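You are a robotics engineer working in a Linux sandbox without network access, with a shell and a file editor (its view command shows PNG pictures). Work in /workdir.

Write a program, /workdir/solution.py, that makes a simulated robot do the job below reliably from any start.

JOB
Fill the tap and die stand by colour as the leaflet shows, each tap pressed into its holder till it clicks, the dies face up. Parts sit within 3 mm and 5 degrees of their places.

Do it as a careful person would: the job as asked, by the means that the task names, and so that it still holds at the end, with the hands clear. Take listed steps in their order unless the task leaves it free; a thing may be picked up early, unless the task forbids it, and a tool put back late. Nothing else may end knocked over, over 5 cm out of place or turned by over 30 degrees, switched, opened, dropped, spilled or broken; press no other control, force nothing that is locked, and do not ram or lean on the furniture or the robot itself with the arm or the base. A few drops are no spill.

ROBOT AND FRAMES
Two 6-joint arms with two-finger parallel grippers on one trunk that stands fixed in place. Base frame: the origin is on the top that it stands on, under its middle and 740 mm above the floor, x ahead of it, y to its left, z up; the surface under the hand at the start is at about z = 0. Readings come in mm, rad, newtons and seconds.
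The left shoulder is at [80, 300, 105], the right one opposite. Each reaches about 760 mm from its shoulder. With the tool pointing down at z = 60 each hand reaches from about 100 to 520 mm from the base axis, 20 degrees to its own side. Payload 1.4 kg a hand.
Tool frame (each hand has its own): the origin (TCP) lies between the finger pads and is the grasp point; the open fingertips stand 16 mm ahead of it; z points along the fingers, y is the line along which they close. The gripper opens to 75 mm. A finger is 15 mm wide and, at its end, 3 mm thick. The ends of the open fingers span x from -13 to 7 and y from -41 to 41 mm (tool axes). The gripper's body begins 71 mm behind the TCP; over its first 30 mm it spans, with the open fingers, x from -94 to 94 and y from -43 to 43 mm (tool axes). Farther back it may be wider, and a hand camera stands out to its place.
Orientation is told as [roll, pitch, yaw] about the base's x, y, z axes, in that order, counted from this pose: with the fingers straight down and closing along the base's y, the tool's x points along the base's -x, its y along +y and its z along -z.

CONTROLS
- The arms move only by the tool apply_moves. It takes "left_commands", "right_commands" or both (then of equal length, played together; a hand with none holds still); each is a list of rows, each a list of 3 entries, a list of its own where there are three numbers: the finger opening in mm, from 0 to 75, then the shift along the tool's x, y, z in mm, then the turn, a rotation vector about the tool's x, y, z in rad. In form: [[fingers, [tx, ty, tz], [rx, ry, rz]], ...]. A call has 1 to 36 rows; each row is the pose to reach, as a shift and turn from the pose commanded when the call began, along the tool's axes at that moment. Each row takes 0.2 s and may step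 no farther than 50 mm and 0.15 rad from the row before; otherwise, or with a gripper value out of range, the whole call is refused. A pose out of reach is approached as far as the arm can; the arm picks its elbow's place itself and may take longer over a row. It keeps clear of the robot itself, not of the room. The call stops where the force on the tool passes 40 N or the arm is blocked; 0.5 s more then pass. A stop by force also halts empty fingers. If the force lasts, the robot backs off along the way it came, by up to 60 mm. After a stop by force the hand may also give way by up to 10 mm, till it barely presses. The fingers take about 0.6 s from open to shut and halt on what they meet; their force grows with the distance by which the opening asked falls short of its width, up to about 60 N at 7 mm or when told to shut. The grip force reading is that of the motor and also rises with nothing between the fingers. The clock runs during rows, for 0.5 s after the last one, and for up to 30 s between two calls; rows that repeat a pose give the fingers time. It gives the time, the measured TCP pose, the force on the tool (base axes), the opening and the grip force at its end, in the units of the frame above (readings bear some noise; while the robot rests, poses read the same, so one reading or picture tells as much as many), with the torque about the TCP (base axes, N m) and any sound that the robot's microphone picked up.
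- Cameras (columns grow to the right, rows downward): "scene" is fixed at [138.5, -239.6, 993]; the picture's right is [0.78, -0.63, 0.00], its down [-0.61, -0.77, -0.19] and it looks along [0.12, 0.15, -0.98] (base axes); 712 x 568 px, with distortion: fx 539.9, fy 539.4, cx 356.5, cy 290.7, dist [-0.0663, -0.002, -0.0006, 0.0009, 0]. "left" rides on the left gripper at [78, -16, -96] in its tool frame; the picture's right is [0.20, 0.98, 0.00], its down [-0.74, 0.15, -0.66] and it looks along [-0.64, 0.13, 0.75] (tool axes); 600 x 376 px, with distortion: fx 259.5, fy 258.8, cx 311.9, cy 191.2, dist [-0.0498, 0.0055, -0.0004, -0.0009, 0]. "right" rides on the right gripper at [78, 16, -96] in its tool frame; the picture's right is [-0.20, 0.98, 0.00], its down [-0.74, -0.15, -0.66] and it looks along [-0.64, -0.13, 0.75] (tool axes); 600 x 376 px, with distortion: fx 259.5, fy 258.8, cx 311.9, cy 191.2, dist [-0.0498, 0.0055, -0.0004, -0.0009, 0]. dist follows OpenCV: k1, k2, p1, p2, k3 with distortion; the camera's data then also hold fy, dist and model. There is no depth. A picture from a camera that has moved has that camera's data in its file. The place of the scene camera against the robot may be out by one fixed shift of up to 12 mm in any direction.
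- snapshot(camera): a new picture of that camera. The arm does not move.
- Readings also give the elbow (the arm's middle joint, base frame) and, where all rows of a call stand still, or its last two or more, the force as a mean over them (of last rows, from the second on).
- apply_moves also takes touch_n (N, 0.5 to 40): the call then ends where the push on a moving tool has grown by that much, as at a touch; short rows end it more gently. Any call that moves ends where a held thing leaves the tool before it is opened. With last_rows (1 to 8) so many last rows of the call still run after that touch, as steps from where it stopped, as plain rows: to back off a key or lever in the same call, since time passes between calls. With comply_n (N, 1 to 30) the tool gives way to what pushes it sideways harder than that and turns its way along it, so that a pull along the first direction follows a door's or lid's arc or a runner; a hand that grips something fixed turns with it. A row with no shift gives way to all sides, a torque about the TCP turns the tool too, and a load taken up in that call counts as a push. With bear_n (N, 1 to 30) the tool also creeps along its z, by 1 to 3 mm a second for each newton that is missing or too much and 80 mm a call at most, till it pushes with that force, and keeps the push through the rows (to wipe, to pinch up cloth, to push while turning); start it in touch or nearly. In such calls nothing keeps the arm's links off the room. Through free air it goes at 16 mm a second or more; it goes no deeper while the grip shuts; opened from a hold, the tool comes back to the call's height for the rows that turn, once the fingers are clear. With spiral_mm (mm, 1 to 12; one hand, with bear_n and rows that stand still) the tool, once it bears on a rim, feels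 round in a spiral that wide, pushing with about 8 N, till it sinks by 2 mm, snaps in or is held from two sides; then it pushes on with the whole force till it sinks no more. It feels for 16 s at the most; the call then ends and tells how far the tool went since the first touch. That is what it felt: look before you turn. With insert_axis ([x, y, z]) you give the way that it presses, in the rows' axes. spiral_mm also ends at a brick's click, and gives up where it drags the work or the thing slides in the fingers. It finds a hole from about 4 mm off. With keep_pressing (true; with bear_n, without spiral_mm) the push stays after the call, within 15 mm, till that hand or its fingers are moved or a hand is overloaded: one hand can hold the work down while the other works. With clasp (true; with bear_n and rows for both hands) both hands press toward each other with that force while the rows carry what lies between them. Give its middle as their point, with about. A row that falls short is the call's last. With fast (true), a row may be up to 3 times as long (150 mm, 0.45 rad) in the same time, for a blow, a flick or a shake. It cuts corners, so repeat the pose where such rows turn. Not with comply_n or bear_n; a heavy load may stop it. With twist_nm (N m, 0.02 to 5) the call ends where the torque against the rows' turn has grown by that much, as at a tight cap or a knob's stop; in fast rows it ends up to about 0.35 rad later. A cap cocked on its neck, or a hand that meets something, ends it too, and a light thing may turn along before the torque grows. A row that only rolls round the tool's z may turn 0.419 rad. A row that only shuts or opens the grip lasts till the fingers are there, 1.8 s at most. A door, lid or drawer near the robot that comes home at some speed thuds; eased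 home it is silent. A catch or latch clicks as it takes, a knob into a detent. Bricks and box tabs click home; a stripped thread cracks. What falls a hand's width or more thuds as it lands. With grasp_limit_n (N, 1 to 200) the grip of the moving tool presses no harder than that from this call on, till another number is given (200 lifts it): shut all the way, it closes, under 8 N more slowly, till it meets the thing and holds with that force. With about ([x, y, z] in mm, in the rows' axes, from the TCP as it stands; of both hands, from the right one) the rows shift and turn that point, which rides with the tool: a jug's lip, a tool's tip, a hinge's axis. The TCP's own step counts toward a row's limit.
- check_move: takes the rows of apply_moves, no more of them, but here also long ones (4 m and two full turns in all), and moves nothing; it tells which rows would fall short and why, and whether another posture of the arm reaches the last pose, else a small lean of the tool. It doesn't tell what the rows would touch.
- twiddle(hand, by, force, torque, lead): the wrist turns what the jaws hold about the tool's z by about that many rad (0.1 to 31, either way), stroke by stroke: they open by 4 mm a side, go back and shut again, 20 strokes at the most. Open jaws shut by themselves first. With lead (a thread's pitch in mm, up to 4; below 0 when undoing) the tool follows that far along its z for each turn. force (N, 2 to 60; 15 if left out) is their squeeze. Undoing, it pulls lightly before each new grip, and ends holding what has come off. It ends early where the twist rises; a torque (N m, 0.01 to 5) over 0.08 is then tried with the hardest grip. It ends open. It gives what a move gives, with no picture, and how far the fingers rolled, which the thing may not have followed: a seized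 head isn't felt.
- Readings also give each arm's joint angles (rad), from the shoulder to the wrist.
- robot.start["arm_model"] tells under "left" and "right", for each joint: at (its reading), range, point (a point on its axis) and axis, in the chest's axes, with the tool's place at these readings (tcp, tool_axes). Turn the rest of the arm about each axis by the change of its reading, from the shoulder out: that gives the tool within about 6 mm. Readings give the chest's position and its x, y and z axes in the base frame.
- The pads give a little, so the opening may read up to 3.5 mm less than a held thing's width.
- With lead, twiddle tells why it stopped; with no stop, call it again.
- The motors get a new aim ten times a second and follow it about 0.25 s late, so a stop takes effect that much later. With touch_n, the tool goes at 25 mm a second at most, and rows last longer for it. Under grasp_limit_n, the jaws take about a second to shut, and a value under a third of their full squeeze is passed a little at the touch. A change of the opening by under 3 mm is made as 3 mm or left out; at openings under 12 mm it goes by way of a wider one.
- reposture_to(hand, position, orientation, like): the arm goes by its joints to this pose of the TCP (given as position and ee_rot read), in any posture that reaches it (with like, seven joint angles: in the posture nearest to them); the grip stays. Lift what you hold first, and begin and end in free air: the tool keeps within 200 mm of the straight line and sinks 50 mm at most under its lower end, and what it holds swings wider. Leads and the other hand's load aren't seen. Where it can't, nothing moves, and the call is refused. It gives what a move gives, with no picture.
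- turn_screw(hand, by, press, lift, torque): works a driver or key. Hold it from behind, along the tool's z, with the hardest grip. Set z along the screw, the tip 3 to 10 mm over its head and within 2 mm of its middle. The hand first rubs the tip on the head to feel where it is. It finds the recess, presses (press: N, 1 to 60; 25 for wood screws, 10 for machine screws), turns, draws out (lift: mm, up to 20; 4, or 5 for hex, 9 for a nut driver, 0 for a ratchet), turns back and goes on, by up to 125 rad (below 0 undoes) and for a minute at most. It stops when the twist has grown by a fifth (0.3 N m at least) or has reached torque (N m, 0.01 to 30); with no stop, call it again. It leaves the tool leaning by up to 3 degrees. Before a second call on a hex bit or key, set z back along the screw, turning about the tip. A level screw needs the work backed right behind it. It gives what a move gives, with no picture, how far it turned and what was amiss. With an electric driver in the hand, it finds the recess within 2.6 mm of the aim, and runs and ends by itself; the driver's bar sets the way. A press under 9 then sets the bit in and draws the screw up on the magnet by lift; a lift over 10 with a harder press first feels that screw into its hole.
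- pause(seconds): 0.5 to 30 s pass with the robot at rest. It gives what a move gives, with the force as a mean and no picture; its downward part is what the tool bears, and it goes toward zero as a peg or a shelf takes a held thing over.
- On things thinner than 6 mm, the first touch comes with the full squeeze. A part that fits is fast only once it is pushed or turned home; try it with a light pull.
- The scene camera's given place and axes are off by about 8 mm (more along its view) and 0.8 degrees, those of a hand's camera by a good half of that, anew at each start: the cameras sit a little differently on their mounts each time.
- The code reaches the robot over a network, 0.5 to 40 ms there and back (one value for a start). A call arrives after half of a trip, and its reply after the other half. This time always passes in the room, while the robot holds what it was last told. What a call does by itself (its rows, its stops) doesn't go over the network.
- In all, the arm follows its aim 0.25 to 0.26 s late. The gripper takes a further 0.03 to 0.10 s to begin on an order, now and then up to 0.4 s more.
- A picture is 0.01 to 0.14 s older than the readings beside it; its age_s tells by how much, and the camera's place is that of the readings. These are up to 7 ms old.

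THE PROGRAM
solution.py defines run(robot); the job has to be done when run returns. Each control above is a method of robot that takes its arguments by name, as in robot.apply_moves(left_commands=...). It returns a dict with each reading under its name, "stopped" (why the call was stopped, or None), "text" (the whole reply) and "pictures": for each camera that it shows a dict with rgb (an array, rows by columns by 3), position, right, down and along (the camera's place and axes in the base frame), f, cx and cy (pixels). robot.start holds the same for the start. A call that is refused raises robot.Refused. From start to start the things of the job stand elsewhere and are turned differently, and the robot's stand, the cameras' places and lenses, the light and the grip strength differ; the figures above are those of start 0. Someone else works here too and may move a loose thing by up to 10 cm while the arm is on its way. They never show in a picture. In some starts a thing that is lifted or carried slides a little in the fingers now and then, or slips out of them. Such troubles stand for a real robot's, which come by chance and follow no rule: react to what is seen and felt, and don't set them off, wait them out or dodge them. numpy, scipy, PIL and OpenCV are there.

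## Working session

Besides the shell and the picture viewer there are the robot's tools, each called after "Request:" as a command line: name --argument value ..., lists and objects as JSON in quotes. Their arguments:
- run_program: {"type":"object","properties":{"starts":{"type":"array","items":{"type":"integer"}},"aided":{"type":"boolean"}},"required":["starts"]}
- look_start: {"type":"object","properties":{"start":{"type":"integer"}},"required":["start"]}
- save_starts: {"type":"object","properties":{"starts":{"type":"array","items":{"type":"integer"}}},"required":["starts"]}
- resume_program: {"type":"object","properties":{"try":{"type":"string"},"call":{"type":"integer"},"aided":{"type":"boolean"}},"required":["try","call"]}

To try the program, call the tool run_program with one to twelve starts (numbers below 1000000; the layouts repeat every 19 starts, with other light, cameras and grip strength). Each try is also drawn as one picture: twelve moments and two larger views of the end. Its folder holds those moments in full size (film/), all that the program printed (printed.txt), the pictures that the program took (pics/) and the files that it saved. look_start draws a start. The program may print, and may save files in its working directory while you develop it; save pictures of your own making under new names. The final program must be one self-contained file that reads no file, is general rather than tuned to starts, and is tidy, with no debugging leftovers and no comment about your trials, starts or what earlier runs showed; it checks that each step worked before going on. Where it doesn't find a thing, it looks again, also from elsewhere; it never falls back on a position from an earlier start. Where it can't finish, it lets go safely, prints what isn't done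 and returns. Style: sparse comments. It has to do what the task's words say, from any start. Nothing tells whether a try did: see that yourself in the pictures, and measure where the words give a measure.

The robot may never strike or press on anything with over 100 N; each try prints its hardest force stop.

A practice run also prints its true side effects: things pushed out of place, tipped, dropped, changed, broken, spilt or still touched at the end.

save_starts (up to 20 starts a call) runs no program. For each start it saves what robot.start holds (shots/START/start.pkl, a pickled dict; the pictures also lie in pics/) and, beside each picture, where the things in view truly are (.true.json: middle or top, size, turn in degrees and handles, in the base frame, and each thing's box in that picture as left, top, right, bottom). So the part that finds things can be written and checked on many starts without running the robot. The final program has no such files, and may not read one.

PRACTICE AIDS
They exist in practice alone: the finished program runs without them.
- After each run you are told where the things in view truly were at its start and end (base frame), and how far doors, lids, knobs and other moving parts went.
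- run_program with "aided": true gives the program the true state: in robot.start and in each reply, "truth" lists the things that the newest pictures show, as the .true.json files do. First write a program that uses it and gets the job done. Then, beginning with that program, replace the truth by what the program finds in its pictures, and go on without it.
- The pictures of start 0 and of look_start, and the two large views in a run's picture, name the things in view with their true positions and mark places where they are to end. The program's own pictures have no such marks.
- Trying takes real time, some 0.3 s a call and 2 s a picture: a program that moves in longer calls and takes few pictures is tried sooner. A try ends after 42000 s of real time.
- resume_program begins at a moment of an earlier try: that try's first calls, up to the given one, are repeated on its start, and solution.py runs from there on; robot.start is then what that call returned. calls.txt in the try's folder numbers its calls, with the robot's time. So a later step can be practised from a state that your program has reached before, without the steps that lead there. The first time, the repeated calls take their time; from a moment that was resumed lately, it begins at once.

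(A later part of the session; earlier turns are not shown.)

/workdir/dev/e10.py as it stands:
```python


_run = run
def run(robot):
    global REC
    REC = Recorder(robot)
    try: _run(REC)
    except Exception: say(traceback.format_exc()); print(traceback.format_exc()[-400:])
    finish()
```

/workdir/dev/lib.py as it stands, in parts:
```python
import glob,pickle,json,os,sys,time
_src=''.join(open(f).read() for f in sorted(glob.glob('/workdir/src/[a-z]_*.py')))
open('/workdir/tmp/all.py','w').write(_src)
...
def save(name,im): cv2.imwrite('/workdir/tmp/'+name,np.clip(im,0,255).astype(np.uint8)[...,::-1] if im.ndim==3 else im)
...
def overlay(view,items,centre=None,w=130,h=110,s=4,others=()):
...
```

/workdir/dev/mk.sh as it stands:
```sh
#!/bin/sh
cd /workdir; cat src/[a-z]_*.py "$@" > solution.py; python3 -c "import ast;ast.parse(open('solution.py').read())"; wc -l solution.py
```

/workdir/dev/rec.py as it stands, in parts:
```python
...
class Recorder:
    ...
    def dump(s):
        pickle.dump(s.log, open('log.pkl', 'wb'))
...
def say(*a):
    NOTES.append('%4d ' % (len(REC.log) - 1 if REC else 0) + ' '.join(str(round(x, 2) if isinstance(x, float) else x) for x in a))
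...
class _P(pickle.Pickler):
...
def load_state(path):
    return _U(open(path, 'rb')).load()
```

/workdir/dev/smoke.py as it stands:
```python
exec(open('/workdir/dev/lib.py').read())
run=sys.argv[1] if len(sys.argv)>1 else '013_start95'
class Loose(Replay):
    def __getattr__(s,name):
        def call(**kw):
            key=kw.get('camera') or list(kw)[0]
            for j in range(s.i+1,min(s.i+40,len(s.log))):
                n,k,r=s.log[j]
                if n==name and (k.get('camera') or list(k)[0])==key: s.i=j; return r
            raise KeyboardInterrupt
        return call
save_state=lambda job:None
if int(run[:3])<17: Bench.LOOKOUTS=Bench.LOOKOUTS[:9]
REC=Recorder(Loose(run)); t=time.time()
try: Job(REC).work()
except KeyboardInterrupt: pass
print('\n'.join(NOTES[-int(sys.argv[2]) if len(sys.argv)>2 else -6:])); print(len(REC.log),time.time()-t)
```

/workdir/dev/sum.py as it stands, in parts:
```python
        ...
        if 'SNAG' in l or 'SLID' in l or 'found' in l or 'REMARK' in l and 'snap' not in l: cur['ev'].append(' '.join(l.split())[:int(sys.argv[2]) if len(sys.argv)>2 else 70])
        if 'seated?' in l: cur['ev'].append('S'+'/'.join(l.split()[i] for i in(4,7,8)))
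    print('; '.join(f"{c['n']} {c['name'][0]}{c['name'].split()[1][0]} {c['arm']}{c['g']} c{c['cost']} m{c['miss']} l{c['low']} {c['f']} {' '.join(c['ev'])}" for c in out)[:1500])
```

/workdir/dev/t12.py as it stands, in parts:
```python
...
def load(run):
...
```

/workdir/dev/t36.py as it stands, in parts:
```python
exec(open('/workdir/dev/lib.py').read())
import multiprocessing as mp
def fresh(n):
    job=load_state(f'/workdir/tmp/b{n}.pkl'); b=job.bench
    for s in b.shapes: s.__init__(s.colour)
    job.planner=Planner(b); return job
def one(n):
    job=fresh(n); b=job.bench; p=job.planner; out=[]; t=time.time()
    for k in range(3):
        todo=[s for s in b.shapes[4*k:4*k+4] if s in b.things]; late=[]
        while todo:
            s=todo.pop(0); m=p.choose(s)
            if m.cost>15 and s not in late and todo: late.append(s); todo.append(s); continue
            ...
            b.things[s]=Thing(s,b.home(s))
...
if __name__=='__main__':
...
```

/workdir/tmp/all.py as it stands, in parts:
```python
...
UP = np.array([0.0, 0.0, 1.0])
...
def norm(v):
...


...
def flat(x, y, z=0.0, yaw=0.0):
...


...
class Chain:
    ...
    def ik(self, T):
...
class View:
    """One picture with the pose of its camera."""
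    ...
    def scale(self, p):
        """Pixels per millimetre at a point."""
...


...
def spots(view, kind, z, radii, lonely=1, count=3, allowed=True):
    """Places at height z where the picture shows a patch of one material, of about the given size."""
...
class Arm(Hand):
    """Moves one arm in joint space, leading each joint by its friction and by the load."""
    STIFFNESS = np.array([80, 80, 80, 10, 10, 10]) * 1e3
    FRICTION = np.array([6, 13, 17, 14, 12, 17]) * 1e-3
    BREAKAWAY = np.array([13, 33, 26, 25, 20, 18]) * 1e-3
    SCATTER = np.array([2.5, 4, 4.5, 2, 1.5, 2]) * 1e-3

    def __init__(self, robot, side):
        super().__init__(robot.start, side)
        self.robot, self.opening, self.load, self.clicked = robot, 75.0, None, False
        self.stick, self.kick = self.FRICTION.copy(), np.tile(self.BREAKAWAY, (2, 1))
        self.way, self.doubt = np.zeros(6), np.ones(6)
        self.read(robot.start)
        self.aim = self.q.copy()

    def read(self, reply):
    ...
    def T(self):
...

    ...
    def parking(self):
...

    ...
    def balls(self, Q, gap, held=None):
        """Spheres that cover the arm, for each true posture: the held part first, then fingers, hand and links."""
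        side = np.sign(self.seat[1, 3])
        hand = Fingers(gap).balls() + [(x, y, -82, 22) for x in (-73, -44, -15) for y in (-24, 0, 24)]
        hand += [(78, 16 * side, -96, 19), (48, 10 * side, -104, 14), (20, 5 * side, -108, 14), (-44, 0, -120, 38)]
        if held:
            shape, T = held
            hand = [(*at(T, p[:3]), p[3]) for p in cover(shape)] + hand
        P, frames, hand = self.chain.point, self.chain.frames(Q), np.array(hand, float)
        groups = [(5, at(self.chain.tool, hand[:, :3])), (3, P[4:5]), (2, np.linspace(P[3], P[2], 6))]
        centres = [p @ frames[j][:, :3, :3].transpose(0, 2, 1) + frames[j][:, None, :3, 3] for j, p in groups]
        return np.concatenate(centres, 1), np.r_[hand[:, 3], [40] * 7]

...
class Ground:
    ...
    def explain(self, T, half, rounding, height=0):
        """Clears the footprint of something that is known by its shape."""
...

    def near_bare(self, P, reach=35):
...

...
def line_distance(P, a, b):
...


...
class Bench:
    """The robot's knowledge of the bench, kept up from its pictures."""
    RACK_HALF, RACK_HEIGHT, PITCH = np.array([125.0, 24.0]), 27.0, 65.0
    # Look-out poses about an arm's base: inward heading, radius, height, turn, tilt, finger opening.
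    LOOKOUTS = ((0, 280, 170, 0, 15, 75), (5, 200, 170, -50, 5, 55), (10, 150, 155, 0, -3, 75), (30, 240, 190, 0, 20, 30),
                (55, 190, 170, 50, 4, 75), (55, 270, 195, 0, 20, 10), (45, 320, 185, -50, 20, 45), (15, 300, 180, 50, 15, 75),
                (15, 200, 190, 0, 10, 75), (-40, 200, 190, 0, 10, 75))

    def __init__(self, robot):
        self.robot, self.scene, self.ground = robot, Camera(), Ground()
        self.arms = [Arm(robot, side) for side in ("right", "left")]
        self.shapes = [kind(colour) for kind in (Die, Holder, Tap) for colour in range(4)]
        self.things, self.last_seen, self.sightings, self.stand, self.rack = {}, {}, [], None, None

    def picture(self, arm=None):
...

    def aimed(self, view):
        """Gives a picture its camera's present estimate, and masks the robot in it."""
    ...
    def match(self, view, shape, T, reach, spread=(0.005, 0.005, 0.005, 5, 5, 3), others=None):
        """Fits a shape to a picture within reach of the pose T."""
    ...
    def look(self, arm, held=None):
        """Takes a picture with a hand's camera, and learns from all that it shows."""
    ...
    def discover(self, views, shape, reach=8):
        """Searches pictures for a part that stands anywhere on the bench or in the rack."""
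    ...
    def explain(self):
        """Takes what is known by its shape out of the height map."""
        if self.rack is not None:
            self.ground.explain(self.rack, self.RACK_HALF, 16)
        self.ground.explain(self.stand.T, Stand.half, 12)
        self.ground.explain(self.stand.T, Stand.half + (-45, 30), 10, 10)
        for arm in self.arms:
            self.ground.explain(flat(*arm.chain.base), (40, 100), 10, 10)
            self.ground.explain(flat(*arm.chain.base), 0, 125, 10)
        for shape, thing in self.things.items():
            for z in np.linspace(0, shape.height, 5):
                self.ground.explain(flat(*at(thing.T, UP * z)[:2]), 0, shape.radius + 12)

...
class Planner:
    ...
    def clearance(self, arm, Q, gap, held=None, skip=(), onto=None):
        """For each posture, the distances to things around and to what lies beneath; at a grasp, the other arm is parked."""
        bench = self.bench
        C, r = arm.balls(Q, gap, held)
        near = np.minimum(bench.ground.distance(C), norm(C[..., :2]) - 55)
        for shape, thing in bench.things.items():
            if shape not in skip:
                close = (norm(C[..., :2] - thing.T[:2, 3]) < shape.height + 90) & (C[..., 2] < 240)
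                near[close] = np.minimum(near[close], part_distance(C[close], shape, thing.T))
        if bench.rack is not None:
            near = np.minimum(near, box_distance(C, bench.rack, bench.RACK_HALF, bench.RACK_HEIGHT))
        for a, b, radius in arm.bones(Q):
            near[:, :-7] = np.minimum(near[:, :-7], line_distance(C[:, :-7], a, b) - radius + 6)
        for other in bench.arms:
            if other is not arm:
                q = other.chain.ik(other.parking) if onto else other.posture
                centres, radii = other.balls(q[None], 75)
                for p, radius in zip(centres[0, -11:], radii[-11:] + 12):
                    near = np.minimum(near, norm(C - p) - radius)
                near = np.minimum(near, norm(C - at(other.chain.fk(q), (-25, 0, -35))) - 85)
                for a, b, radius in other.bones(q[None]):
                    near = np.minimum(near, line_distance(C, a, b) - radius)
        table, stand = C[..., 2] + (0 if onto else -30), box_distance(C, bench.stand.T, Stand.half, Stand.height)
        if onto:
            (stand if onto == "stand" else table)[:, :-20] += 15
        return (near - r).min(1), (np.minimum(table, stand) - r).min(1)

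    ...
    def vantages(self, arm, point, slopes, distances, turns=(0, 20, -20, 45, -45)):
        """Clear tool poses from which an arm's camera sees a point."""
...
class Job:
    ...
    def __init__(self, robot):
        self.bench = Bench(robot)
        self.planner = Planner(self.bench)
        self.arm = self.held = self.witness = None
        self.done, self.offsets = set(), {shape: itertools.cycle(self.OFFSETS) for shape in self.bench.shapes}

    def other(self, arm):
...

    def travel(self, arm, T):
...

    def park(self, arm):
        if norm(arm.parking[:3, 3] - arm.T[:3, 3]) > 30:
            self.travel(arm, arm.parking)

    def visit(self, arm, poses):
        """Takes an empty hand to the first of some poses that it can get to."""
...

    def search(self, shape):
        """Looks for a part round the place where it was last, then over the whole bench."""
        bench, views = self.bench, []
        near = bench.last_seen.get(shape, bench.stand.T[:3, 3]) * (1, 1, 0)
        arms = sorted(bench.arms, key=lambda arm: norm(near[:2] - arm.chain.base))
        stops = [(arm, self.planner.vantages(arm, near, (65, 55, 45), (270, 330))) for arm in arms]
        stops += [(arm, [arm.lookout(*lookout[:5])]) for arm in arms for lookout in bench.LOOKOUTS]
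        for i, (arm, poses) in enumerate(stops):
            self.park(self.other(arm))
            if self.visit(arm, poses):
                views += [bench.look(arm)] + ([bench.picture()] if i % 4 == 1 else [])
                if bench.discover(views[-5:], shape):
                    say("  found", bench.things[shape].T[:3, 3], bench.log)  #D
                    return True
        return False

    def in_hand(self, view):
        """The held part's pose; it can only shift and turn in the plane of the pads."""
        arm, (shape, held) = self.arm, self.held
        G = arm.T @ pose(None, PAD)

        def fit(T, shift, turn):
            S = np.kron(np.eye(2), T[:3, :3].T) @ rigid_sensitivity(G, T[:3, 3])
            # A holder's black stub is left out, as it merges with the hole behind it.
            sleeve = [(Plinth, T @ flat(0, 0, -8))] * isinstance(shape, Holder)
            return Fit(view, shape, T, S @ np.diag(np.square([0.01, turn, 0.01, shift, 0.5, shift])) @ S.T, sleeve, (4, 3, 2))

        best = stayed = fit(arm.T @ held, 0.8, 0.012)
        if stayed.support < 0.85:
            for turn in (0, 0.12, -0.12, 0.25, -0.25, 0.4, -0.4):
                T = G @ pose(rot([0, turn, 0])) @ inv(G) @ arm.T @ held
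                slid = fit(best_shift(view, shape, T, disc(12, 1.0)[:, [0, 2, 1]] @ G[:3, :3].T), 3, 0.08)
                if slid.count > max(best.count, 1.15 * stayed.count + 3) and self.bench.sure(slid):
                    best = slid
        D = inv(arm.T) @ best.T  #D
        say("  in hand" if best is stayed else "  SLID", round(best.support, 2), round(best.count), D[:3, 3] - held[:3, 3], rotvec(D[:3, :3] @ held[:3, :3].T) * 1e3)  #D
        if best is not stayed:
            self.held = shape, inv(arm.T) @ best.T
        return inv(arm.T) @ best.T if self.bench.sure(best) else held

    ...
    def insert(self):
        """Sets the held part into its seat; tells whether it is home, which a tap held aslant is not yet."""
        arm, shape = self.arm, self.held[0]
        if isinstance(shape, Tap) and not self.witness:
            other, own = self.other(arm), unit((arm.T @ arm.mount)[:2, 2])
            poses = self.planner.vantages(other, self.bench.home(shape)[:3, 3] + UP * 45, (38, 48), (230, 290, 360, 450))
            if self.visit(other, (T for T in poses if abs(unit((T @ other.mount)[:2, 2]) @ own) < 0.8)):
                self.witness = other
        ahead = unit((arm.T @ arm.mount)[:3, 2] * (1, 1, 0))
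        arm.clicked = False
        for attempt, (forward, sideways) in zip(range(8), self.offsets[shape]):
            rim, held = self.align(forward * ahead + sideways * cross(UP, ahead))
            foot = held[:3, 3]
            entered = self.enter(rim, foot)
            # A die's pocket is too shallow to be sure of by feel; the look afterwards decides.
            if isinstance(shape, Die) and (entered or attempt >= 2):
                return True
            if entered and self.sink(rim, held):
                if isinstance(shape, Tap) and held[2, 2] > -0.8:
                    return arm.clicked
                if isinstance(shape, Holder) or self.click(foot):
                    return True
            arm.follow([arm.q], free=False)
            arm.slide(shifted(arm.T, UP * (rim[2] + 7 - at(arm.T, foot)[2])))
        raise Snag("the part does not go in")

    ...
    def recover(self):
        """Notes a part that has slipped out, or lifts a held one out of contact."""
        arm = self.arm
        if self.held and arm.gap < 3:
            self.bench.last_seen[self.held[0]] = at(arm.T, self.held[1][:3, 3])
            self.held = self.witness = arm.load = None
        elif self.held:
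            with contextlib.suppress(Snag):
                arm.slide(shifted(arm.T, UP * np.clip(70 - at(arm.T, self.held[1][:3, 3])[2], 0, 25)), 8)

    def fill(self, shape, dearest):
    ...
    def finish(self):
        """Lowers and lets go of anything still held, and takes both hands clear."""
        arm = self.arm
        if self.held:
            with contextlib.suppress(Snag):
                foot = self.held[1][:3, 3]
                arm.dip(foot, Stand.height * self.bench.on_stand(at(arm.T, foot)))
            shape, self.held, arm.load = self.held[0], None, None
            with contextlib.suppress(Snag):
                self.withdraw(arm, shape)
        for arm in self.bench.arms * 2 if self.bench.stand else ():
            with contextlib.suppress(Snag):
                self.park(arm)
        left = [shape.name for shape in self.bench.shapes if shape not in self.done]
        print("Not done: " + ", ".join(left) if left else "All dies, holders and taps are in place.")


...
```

View /workdir/tmp/a.png

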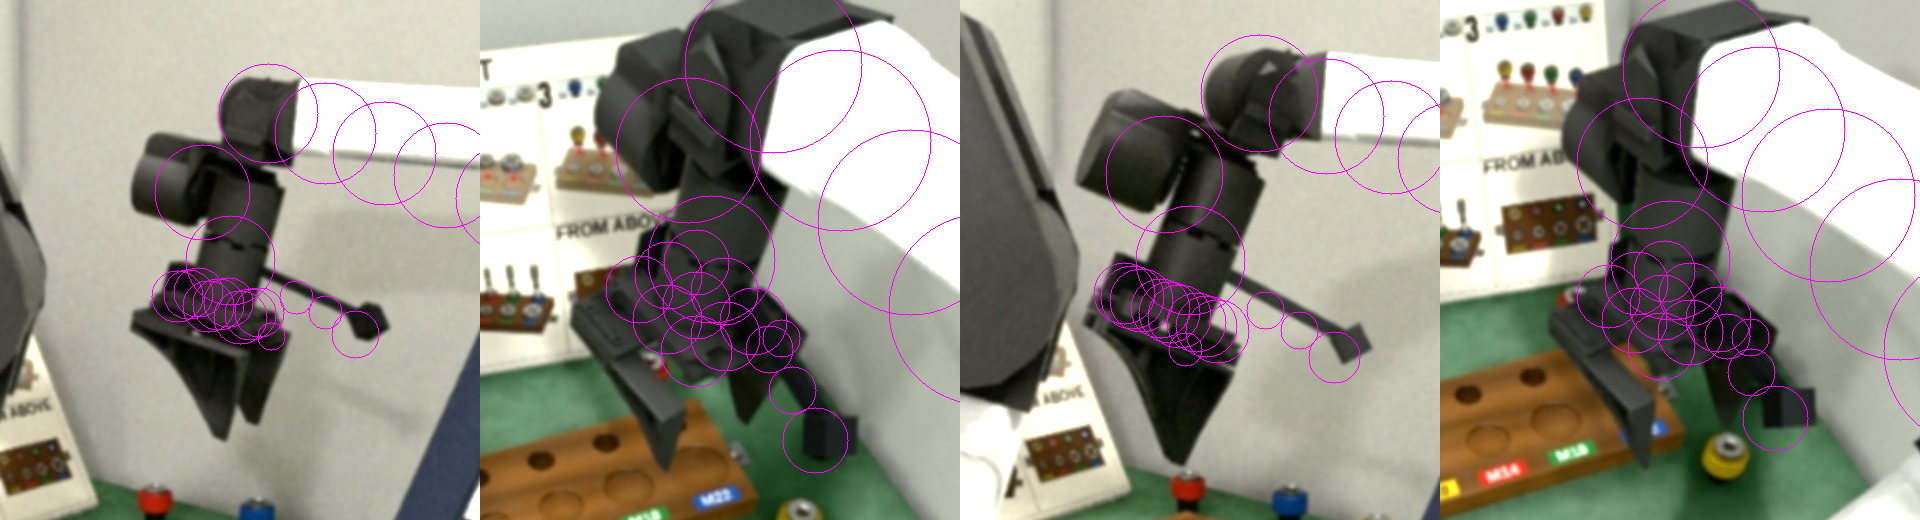

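```bash
cd /workdir; cat > dev/ed.py <<'E'
def sub(f,a,b,n=1):
    s=open(f).read(); assert s.count(a)>=1,(f,a)
    if n==1: assert s.count(a)==1,(f,a,s.count(a))
    open(f,'w').write(s.replace(a,b))
def cut(f,a,b,new):
    s=open(f).read(); i=s.index(a); j=s.index(b,i) if b else len(s)
    open(f,'w').write(s[:i]+new+s[j:])
A,B,C,D,E,F,G=['/workdir/src/'+n+'.py' for n in 'a_geom b_vision c_arm d_space e_bench f_plan g_job'.split()]
E
python3 - <<'E'
exec(open('/workdir/dev/ed.py').read())
sub(E,", (-40, 200, 190, 0, 10, 75))",")")
sub(C,"(78, 16 * side, -96, 19), (48, 10 * side, -104, 14), (20, 5 * side, -108, 14),","(85, 17 * side, -104, 20), (52, 11 * side, -111, 13), (20, 5 * side, -116, 13),")
sub(C,"(3, P[4:5]),","(3, np.array([P[4] - (21, 0, 0), self.chain.wrist])),")
sub(C,"np.r_[hand[:, 3], [40] * 7]","np.r_[hand[:, 3], [40] * self.LINK_BALLS]")
sub(C,"    SCATTER = np.array([2.5, 4, 4.5, 2, 1.5, 2]) * 1e-3\n","    SCATTER = np.array([2.5, 4, 4.5, 2, 1.5, 2]) * 1e-3\n    LINK_BALLS, UPPER_BALLS, BODY_BALLS = 8, 12, 21\n")
sub(F,"near[:, :-7] = np.minimum(near[:, :-7], line_distance(C[:, :-7], a, b) - radius + 6)","near[hand] = np.minimum(near[hand], line_distance(C[hand], a, b) - radius + 6)")
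sub(F,"        bench = self.bench\n        C, r = arm.balls","        bench, hand = self.bench, np.s_[:, :-Arm.LINK_BALLS]\n        C, r = arm.balls")
sub(F,"centres[0, -11:], radii[-11:] + 12","centres[0, -Arm.UPPER_BALLS:], radii[-Arm.UPPER_BALLS:] + 12")
sub(F,"[:, :-20] += 15","[:, :-Arm.BODY_BALLS] += 15")
sub(E,'''            self.ground.explain(flat(*arm.chain.base), 0, 125, 10)
''','''            self.ground.explain(flat(*arm.chain.base), 0, 125, 10)
            for lookout in self.LOOKOUTS:
                self.ground.explain(flat(*arm.lookout(*lookout[:5])[:2, 3]), 0, 110, lookout[2] - 30)
''')
sub(G,"self.done, self.offsets = set(), {shape: itertools.cycle(self.OFFSETS) for shape in self.bench.shapes}","self.done, self.aims = set(), dict.fromkeys(self.bench.shapes, 0)")
sub(G,'''        for attempt, (forward, sideways) in zip(range(8), self.offsets[shape]):
''','''        for attempt in range(len(self.OFFSETS)):
            forward, sideways = self.OFFSETS[self.aims[shape] % len(self.OFFSETS)]
            self.aims[shape] += 1
''')
cut(G,"    def search(self","    def in_hand",'''    def search(self, shape):
        """Looks for a part round the place where it was last, then over the whole bench."""
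        bench, views = self.bench, []
        near = bench.last_seen.get(shape, bench.stand.T[:3, 3]) * (1, 1, 0)
        grid = np.mgrid[120:600:190, -600:450:190, 0:1].reshape(3, -1).T.astype(float)
        points = [near, near] + sorted(grid[bench.ground.near_bare(grid)], key=lambda p: norm(p - near))
        for i, point in enumerate(points):
            arms = sorted(bench.arms, key=lambda arm: norm(point[:2] - arm.chain.base))
            for arm in arms[::-1] if i == 1 else arms:
                poses = list(itertools.islice(self.planner.vantages(arm, point, (65, 55, 75, 45), (270, 330)), 3))
                if poses and self.visit(arm, poses, alone=True):
                    views += [bench.look(arm)] + ([bench.picture()] if i % 4 == 1 else [])
                    if bench.discover(views[-5:], shape):
                        say("  found", bench.things[shape].T[:3, 3], bench.log)  #D
                        return True
                    break
        return False

''')
sub(G,'''        if norm(arm.parking[:3, 3] - arm.T[:3, 3]) > 30:
            self.travel(arm, arm.parking)
''','''        if norm(arm.parking[:3, 3] - arm.T[:3, 3]) > 30:
            with contextlib.suppress(Snag):
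                self.travel(arm, arm.parking)
''')
sub(G,'''            with contextlib.suppress(Snag):
                self.park(arm)
        left''','''            self.park(arm)
        left''')
sub(G,'''            for arm in arms[::-1] if i == 1 else arms:
                poses = list(itertools.islice(self.planner.vantages(arm, point, (65, 55, 75, 45), (270, 330)), 3))
                if poses and self.visit(arm, poses, alone=True):
''','''            for arm in arms[::-1] if i == 1 else arms:
                self.park(self.other(arm))
                if self.visit(arm, self.planner.vantages(arm, point, (65, 55, 75, 45), (270, 330))):
''')
E
cat > dev/t41.py <<'E'
exec(open('/workdir/dev/lib.py').read())
for n in (245,239,234,230):
    job=load_state(f'/workdir/runs/017_start{n}/state_46.pkl'); b=job.bench; p=job.planner; b.explain()
    print(n,[np.array(p.clearance(arm,arm.chain.ik(arm.parking)[None],75)).ravel() for arm in b.arms],[s.name for s in b.shapes if s not in b.things])
    for arm in b.arms: print([int(p.clearance(arm,arm.chain.ik(arm.lookout(*l[:5]))[None],75)[0][0]) for l in b.LOOKOUTS])
    b.robot=None
    for a in b.arms: a.robot=None
    b.ground.field=None; job.offsets=None; _P(open(f'/workdir/tmp/b{n}.pkl','wb')).dump(job)
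E
export OMP_NUM_THREADS=1 OPENBLAS_NUM_THREADS=1; python3 -W ignore dev/t41.py; python3 dev/t36.py 245 239 234 230
```

```text
245 [array([ 62.46, 138.27]), array([ 33.67, 138.27])] []
[106, 110, 39, 89, 77, 81, 59, 148, 67]
[22, 46, 39, 66, 77, 85, 66, 55, 63]
239 [array([ 62.54, 138.27]), array([ 32.88, 138.27])] []
[106, 111, 39, 89, 77, 104, 65, 148, 66]
[17, 51, 38, 39, 44, 68, 60, 55, 43]
234 [array([ 35.78, 138.27]), array([  8.55, 138.27])] ['yellow holder']
[59, 53, 39, 40, 51, 68, 96, 43, 44]
[32, 27, 40, 38, 44, 67, 56, 25, 43]
230 [array([ 62.48, 138.27]), array([ 39.12, 138.27])] []
[106, 108, 39, 89, 77, 104, 84, 148, 66]
[15, 54, 39, 38, 45, 68, 77, 76, 43]
245 L17 20s rd:r30/10=4 gd:r35/27=8 bd:r104/27=8 yd:l-26/48=46* yh:r24/0=4 rh:r-5/10=3 gh:r-15/0=2 bh:r-66/36=9* yt:r26/20=3 rt:r90/10=3 gt:r44/20=3 bt:r57/20=3
239 L11 29s rd:r93/10=7 gd:l-13/20=8* bd:r75/0=2 yd:r12/44=24* yh:r17/10=2 rh:r10/10=3 gh:r-50/44=9* bh:r-53/36=7* yt:r17/20=3 rt:r31/20=3 gt:r36/27=5 bt:r48/20=3
234 L6 14s rd:r-11/0=4 gd:r96/0=4 bd:r84/0=3 yd:r-6/44=14* rh:r2/10=5 gh:r-73/10=2 bh:r-38/20=4 yt:r4/10=2 rt:r1/10=2 gt:r13/20=3 bt:r20/20=3
230 L2 14s yd:l-28/20=6 rd:r60/10=4 gd:l-46/32=9* bd:r-22/0=7 yh:r-91/20=6 rh:r-25/10=4 gh:r-39/0=3 bh:r-47/40=8* yt:r24/20=4 rt:r24/20=3 gt:r31/32=9 bt:r41/20=3
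```

```bash
cd /workdir; cat > dev/t42.py <<'E'
exec(open('/workdir/dev/lib.py').read())
n=234
log=pickle.load(open(f'/workdir/runs/017_start{n}/log.pkl','rb'))
job=load_state(f'/workdir/runs/017_start{n}/state_46.pkl'); b=job.bench; arm=b.arms[0]; s=b.shapes[4]
v=View(log[46][2]['pictures']['right']); v.source,v.state,v.gap,v.arms=arm,(arm.q,arm.way),75,[]; b.aimed(v)
print(spots(v,*s.spot), b.discover([v],s), b.log)
T=flat(278,-625); f=b.match(v,s,T,25); print(f.support,f.count,f.shown,f.T[:3,3],v.scale(T[:3,3]))
save('a.png',np.hstack([overlay(v,[(s,f.T)],s=1),cv2.resize(overlay(v,[(s,f.T)],f.T[:3,3]+UP*20,w=94,h=94,s=4),(376,376))]))
E
export OMP_NUM_THREADS=1 OPENBLAS_NUM_THREADS=1; python3 -W ignore dev/t42.py
```

```text
[array([ 266., -615.,    0.]), array([ 287., -366.,    0.]), array([ 704., -363.,    0.])] True [(np.float64(0.18), array([ 264., -626.]))]
0.8823818201986416 50.295763751322575 0.6195652173913043 [ 263.96 -626.35    0.47] 0.6493391953533473
```

View /workdir/tmp/a.png

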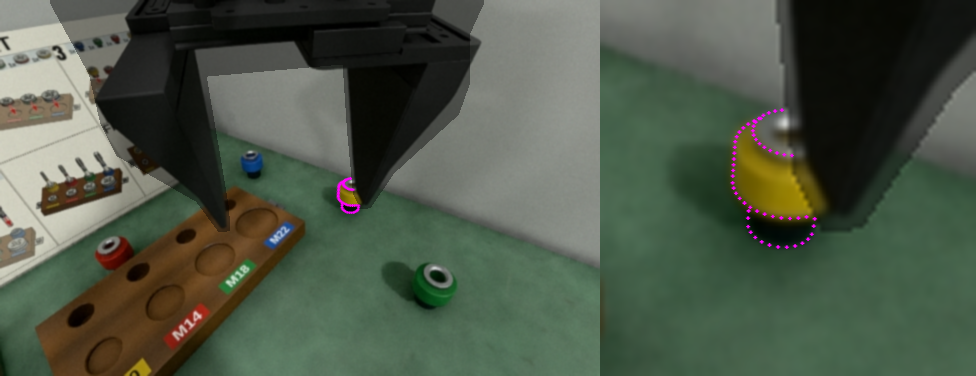

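```bash
cd /workdir; export OMP_NUM_THREADS=1 OPENBLAS_NUM_THREADS=1; sed -i '/LOOKOUTS/d' dev/smoke.py dev/sv.py; python3 dev/smoke.py 015_start203 2 | cut -c1-150; sh dev/mk.sh dev/rec.py dev/e10.py
```

```text
  69   seated? yellow die 1.0 57 0.86 0.4 0.9
  69 red die right (yaw 87 tilt 20) 6.5 [ 338.54 -166.14   22.  ]
71 41.26712989807129
1997 solution.py
```

Request:
run_program --starts '[264,258,253,257]' --aided true

```text
start 264: the program ran to its end; ended at 751 s after 496 calls; force stops 0; side effects: none; picture: runs/018_start264/film.png
truly, at the start (base frame, mm): yellow tap holder middle [344.0, -419.0, 23.0], turned -1.0 degrees; yellow banded die middle [663.0, 6.0, 6.0], turned -27.0 degrees; red tap holder middle [493.0, -341.0, 23.0], turned 150.0 degrees; red banded die middle [346.0, 85.0, 7.0], turned -70.0 degrees; green tap holder middle [207.0, -247.0, 23.0], turned 82.0 degrees; green banded die middle [540.0, 35.0, 9.0], turned -71.0 degrees; blue tap holder middle [486.0, -436.0, 23.0], turned 61.0 degrees; blue banded die middle [154.0, 183.0, 11.0], turned 77.0 degrees; yellow ringed tap middle [321.0, 1.0, 49.0], turned -83.0 degrees; red ringed tap middle [192.0, -16.0, 54.0], turned -83.0 degrees; green ringed tap middle [385.0, 9.0, 61.0], turned -83.0 degrees; blue ringed tap middle [256.0, -8.0, 64.0], turned -83.0 degrees; knurled nut middle [357.0, 338.0, 86.0], turned -90.0 degrees; pipe guide middle [357.0, 383.0, 77.0], turned -90.0 degrees; die head cover middle [357.0, 383.0, 71.0], turned -90.0 degrees; chaser middle [381.0, 407.0, 45.0], turned 45.0 degrees
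truly, at the end (base frame, mm): yellow tap holder middle [407.0, -100.0, 29.0], turned -52.0 degrees; yellow banded die middle [140.0, 95.0, 15.0], turned 149.0 degrees; red tap holder middle [407.0, -165.0, 29.0], turned 129.0 degrees; red banded die middle [347.0, -166.0, 29.0], turned -73.0 degrees; green tap holder middle [407.0, -232.0, 29.0], turned 61.0 degrees; green banded die middle [347.0, -232.0, 31.0], turned -170.0 degrees; blue tap holder middle [407.0, -304.0, 29.0], turned 127.0 degrees; blue banded die middle [347.0, -304.0, 33.0], turned -10.0 degrees; yellow ringed tap middle [373.0, -139.0, 31.0], turned 92.0 degrees; green ringed tap middle [385.0, 9.0, 61.0], turned -83.0 degrees; knurled nut middle [357.0, 338.0, 86.0], turned -90.0 degrees; pipe guide middle [357.0, 383.0, 77.0], turned -90.0 degrees; die head cover middle [357.0, 383.0, 71.0], turned -90.0 degrees; knurled nut middle [357.0, 428.0, 86.0], turned -90.0 degrees; scrap tray middle [357.0, 211.0, 15.0], turned -90.0 degrees; draining block middle [288.0, -3.0, 14.0], turned -83.0 degrees
Not done: yellow die, yellow tap, red tap, green tap, blue tap
real time 920

start 258: the program ran to its end; ended at 767 s after 529 calls; force stops 0; side effects: none; picture: runs/018_start258/film.png
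truly, at the start (base frame, mm): yellow tap holder middle [254.0, -361.0, 23.0], turned -48.0 degrees; yellow banded die middle [582.0, 79.0, 6.0], turned -24.0 degrees; red tap holder middle [480.0, -307.0, 23.0], turned -113.0 degrees; red banded die middle [302.0, 73.0, 7.0], turned -90.0 degrees; green tap holder middle [343.0, -440.0, 23.0], turned -101.0 degrees; green banded die middle [491.0, 96.0, 9.0], turned -64.0 degrees; blue tap holder middle [488.0, -433.0, 23.0], turned 98.0 degrees; blue banded die middle [155.0, 47.0, 11.0], turned 101.0 degrees; yellow ringed tap middle [402.0, 6.0, 49.0], turned -90.0 degrees; red ringed tap middle [272.0, 6.0, 54.0], turned -90.0 degrees; green ringed tap middle [467.0, 6.0, 61.0], turned -90.0 degrees; blue ringed tap middle [337.0, 6.0, 64.0], turned -90.0 degrees; knurled nut middle [357.0, 338.0, 86.0], turned -90.0 degrees; pipe guide middle [357.0, 383.0, 77.0], turned -90.0 degrees; die head cover middle [357.0, 383.0, 71.0], turned -90.0 degrees; chaser middle [381.0, 407.0, 45.0], turned 45.0 degrees
truly, at the end (base frame, mm): yellow tap holder middle [407.0, -100.0, 29.0], turned -36.0 degrees; yellow banded die middle [347.0, -100.0, 27.0], turned -6.0 degrees; red tap holder middle [407.0, -165.0, 29.0], turned -176.0 degrees; red banded die middle [347.0, -165.0, 29.0], turned -157.0 degrees; green tap holder middle [407.0, -232.0, 29.0], turned -48.0 degrees; green banded die middle [347.0, -232.0, 31.0], turned 127.0 degrees; blue tap holder middle [407.0, -304.0, 29.0], turned 163.0 degrees; blue banded die middle [347.0, -304.0, 33.0], turned -25.0 degrees; yellow ringed tap middle [407.0, -100.0, 72.0], turned -85.0 degrees; red ringed tap middle [407.0, -165.0, 77.0], turned -149.0 degrees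; green ringed tap middle [407.0, -232.0, 84.0], turned -113.0 degrees; blue ringed tap middle [407.0, -304.0, 87.0], turned -138.0 degrees; scrap tray middle [357.0, 211.0, 15.0], turned -90.0 degrees; draining block middle [370.0, 7.0, 14.0], turned -90.0 degrees; die head leaflet middle [666.0, 328.0, 133.0], turned -90.0 degrees; tap set leaflet middle [658.0, -190.0, 133.0], turned -96.0 degrees
All dies, holders and taps are in place.
real time 947

start 253: the program ran to its end; ended at 623 s after 479 calls; force stops 0; side effects: none; picture: runs/018_start253/film.png
truly, at the start (base frame, mm): yellow tap holder middle [270.0, -623.0, 23.0], turned -120.0 degrees; yellow banded die middle [563.0, -126.0, 6.0], turned 24.0 degrees; red tap holder middle [454.0, -359.0, 23.0], turned 103.0 degrees; red banded die middle [320.0, -103.0, 7.0], turned -70.0 degrees; green tap holder middle [135.0, -540.0, 23.0], turned 107.0 degrees; green banded die middle [430.0, -126.0, 9.0], turned -165.0 degrees; blue tap holder middle [453.0, -603.0, 23.0], turned 71.0 degrees; blue banded die middle [173.0, -167.0, 11.0], turned 148.0 degrees; yellow ringed tap middle [402.0, -194.0, 49.0], turned -90.0 degrees; red ringed tap middle [272.0, -194.0, 54.0], turned -90.0 degrees; green ringed tap middle [467.0, -194.0, 61.0], turned -90.0 degrees; blue ringed tap middle [337.0, -194.0, 64.0], turned -90.0 degrees; knurled nut middle [357.0, 228.0, 86.0], turned -90.0 degrees; chaser middle [381.0, 207.0, 45.0], turned 45.0 degrees; pipe guide middle [357.0, 183.0, 77.0], turned -90.0 degrees; die head cover middle [357.0, 183.0, 71.0], turned -90.0 degrees
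truly, at the end (base frame, mm): yellow tap holder middle [407.0, -300.0, 29.0], turned -28.0 degrees; yellow banded die middle [347.0, -300.0, 27.0], turned 18.0 degrees; red tap holder middle [407.0, -365.0, 29.0], turned 54.0 degrees; red banded die middle [347.0, -365.0, 29.0], turned -72.0 degrees; green tap holder middle [407.0, -432.0, 29.0], turned 147.0 degrees; green banded die middle [347.0, -432.0, 31.0], turned 62.0 degrees; blue tap holder middle [407.0, -504.0, 29.0], turned 102.0 degrees; blue banded die middle [347.0, -504.0, 33.0], turned 19.0 degrees; yellow ringed tap middle [407.0, -300.0, 72.0], turned -95.0 degrees; red ringed tap middle [407.0, -365.0, 77.0], turned -101.0 degrees; green ringed tap middle [407.0, -432.0, 84.0], turned -124.0 degrees; blue ringed tap middle [407.0, -504.0, 87.0], turned -142.0 degrees; planet pin middle [250.0, 385.0, 36.0], turned -90.0 degrees; knurled nut middle [357.0, 228.0, 86.0], turned -90.0 degrees; planet pin middle [250.0, 432.0, 36.0], turned -90.0 degrees; pipe guide middle [357.0, 183.0, 77.0], turned -90.0 degrees
All dies, holders and taps are in place.
real time 835

start 257: the program ran to its end; ended at 936 s after 623 calls; force stops 0; side effects: none; picture: runs/018_start257/film.png
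truly, at the start (base frame, mm): yellow tap holder middle [328.0, -430.0, 23.0], turned -158.0 degrees; yellow banded die middle [526.0, -21.0, 6.0], turned 164.0 degrees; red tap holder middle [585.0, -405.0, 23.0], turned -6.0 degrees; red banded die middle [299.0, 68.0, 7.0], turned -9.0 degrees; green tap holder middle [154.0, -330.0, 23.0], turned 20.0 degrees; green banded die middle [412.0, 89.0, 9.0], turned -102.0 degrees; blue tap holder middle [446.0, -428.0, 23.0], turned -121.0 degrees; blue banded die middle [211.0, 96.0, 11.0], turned 150.0 degrees; yellow ringed tap middle [402.0, 6.0, 49.0], turned -90.0 degrees; red ringed tap middle [272.0, 6.0, 54.0], turned -90.0 degrees; green ringed tap middle [467.0, 6.0, 61.0], turned -90.0 degrees; blue ringed tap middle [337.0, 6.0, 64.0], turned -90.0 degrees; knurled nut middle [357.0, 338.0, 86.0], turned -90.0 degrees; chaser middle [381.0, 359.0, 45.0], turned -45.0 degrees; pipe guide middle [357.0, 383.0, 77.0], turned -90.0 degrees; die head cover middle [357.0, 383.0, 71.0], turned -90.0 degrees
truly, at the end (base frame, mm): yellow tap holder middle [407.0, -100.0, 29.0], turned 104.0 degrees; yellow banded die middle [348.0, -96.0, 30.0], turned -171.0 degrees; red tap holder middle [407.0, -165.0, 29.0], turned 14.0 degrees; red banded die middle [347.0, -165.0, 29.0], turned -13.0 degrees; green tap holder middle [407.0, -232.0, 29.0], turned 37.0 degrees; green banded die middle [347.0, -232.0, 31.0], turned -100.0 degrees; blue tap holder middle [407.0, -304.0, 29.0], turned -66.0 degrees; blue banded die middle [347.0, -304.0, 33.0], turned 32.0 degrees; yellow ringed tap middle [407.0, -100.0, 72.0], turned -79.0 degrees; red ringed tap middle [407.0, -165.0, 77.0], turned -152.0 degrees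; green ringed tap middle [407.0, -232.0, 84.0], turned -115.0 degrees; blue ringed tap middle [407.0, -304.0, 87.0], turned -140.0 degrees; pipe guide middle [357.0, 383.0, 77.0], turned -90.0 degrees; die head cover middle [357.0, 383.0, 71.0], turned -90.0 degrees; knurled nut middle [357.0, 428.0, 86.0], turned -90.0 degrees; chaser middle [381.0, 359.0, 45.0], turned -45.0 degrees
Not done: yellow die
real time 1129
```

```bash
cd /workdir; sed -i "s/if 'seated?' in l: cur/if 'seated?' in l and (float(l.split()[4])<0.6 or float(l.split()[7])>1.8): cur/; s/\[:1500\]/[:2500]/" dev/sum.py; python3 dev/sum.py 018
```

```text
== 018_start253 All dies, holders and taps are in place. | real time 835
42 rd r-11/0 c4.8 m3 l1  ; 70 gd r96/0 c4.4 m0 l0  79 REMARK stopped in row 3 (right hand): the held thing left the tool; 79 SNAG the arm was stopped 81 found [ 437.8 -130.1 0. ] [(np.float64(0.54), array([ 438., -130.]); 81 gd r96/0 c5.4 m3 l1  ; 104 bd r84/0 c2.5 m3 l1  ; 133 yd r-5/40 c11.9 m0 l0  ; 150 yd r70/0 c3.3 m2 l1  ; 174 yh r-93/27 c7.6 m3 l1  ; 202 rh r2/10 c5.8 m3 l1  214 SLID 0.78 39 [-2.8 0.2 0.6] [ -7.8 -85.5 0.8]; 232 gh r-73/10 c2.1 m4 l1  ; 269 bh r-38/20 c4.1 m3 l1  ; 301 yt r4/10 c1.6 m0 l0  303 SNAG the part is not where it was 305 found [ 406. -198.7 5. ] [(np.float64(0.28), array([ 406., -199.]); 305 yt r4/10 c1.7 m3 l1 10c ; 336 rt r1/10 c2.1 m8 l2 36.4c 350 SLID 0.83 32 [ 8.4 0.3 13.1] [ -6.5 132.3 4.1] 350 SNAG the part has turned in the fingers 397 SLID 0.86 36 [ 1.8 -0.1 -12.5] [ -3. 130.4 3.8]; 401 gt r13/20 c2.7 m3 l1 18.8c ; 436 bt r20/20 c2.7 m4 l1 23.2c 
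== 018_start257 Not done: yellow die | real time 1129
42 rd r94/10 c7.1 m0 l0  45 SNAG the part is not where it was 48 found [337.8 111. 0. ] [(np.float64(0.4), array([338., 111.]))]; 48 gd r12/20 c6.4 m2 l1  ; 72 bd r70/10 c2.8 m3 l1  ; 98 yd r-84/-20 c28.6 m12 l4  119 SNAG the part has turned in the fingers S0.96/4.0/6.0 S0.91/6.3/12.3; 204 rd l-109/10 c14.4 m0 l0  ; 225 rd r72/0 c3.2 m3 l1  ; 251 yh r32/-10 c5.8 m4 l1  ; 281 gh r-52/-10 c10.2 m3 l1  ; 309 bh r-67/36 c7.7 m0 l0  ; 326 bh r73/10 c1.6 m2 l1  ; 352 rh r24/27 c17.6 m4 l1  ; 388 yt r18/20 c3.1 m3 l1 14.4c ; 425 rt r80/10 c2.9 m3 l1 23.2c ; 464 gt r37/27 c5.4 m2 l1 23.2c ; 500 bt r48/20 c2.6 m3 l1 18.8c 
== 018_start258 All dies, holders and taps are in place. | real time 947
42 rd r93/10 c6.9 m3 l1  ; 68 gd l-13/20 c8.4 m0 l0  ; 89 gd r71/0 c2.8 m5 l2  115 SLID 0.92 38 [-0.3 0.1 5.1] [ -6.4 -73. -0.1]; 126 bd r75/0 c2.4 m3 l1  ; 151 yd r16/44 c29.1 m0 l0  ; 176 yd r71/10 c3.7 m2 l1  ; 195 yh r18/10 c2.4 m4 l1  ; 225 rh r23/10 c3.4 m3 l1  ; 254 gh r-90/32 c11.0 m0 l0  ; 271 gh r72/0 c2.2 m3 l1  282 SLID 0.75 45 [ 0.3 -0.2 4.6] [ 2.2 2.3 -0.1]; 301 bh r-65/36 c7.8 m0 l0  ; 319 bh r73/10 c1.7 m3 l1  ; 344 yt r18/20 c3.1 m0 l0  346 SNAG the part is not where it was 353 found [398.4 7.4 5. ] [(np.float64(0.59), array([398., 7.])), (np.; 353 yt r18/20 c3.1 m0 l0  355 SNAG the part is not where it was 362 found [398.5 7.7 5. ] [(np.float64(0.55), array([399., 8.])), (np.; 362 yt r18/20 c3.1 m0 l0  364 SNAG the part is not where it was 371 found [398.5 7.5 5. ] [(np.float64(0.58), array([398., 8.])), (np.; 371 yt r18/20 c3.1 m0 l0  373 SNAG the part is not where it was 380 found [398.5 7.5 5. ] [(np.float64(0.47), array([399., 7.])), (np.; 380 yt r18/20 c3.1 m0 l0  382 SNAG the part is not where it was 389 found [398.6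 7.7 5. ] [(np.float64(0.65), array([399., 8.])), (np.; 389 yt r18/20 c3.1 m2 l1 18.8c ; 423 rt r79/10 c3.0 m2 l1 18.8c ; 456 gt r37/27 c5.4 m3 l1 23.2c ; 489 bt r48/20 c2.6 m3 l1 27.6c 
== 018_start264 Not done: yellow die, yellow tap, red tap, green tap, blue tap | real time 920
42 rd r30/10 c4.7 m2 l1  ; 65 gd r35/27 c8.5 m0 l0  85 SNAG the fingers do not get round the part; 85 gd l-41/27 c8.7 m0 l0  ; 105 gd r48/0 c2.8 m3 l1  ; 129 bd r103/20 c8.0 m0 l0  134 REMARK None ["right hand out of reach, approached as far as the ar 137 SNAG the arm was stopped; 137 bd l-29/-10 c8.8 m0 l0  ; 155 bd r72/10 c2.8 m3 l1  ; 184 yd l-26/48 c46.2 m0 l0  201 SLID 0.62 31 [-1.7 -0.1 5.6] [ 5.5 121.3 -9. ] 202 SNAG no way to set the part down 203 SNAG no way to set the part down 204 SNAG no way to set the part down 207 SLID 0.62 31 [-2.9 0. 4.3] [ 2.9 -20. -4.8]; 213 yd l-120/10 c53.7 m0 l0  215 SNAG the part is not where it was; 257 yh r24/0 c3.9 m3 l1  S0.58/1.1/0.4; 286 rh r-17/10 c3.2 m4 l1  ; 318 gh r-15/0 c2.4 m4 l1  ; 354 bh r-66/36 c8.6 m0 l0  ; 376 bh r58/10 c1.9 m2 l1  ; 398 yt r25/20 c3.0 m10 l3 32.0c 447 REMARK None ['right hand out of reach, approached as far as the ar 447 SNAG the arm was stopped 476 REMARK None ['right hand out of reach, approached as far as the ar 476 SNAG the arm was stopped 477 REMARK None ['right hand out of reach, approached as far as the ar 478 REMARK None ['heard: pop'] 480 SNAG the part has turned in the fingers 481 SNAG no clear way 482 SNAG no clear way 483 SNAG no clear way 484 SNAG no clear way 485 SNAG no clear way 486 SNAG no clear way 487 SNAG no clear way 488 SNAG no clear way 489 SNAG no clear way
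```

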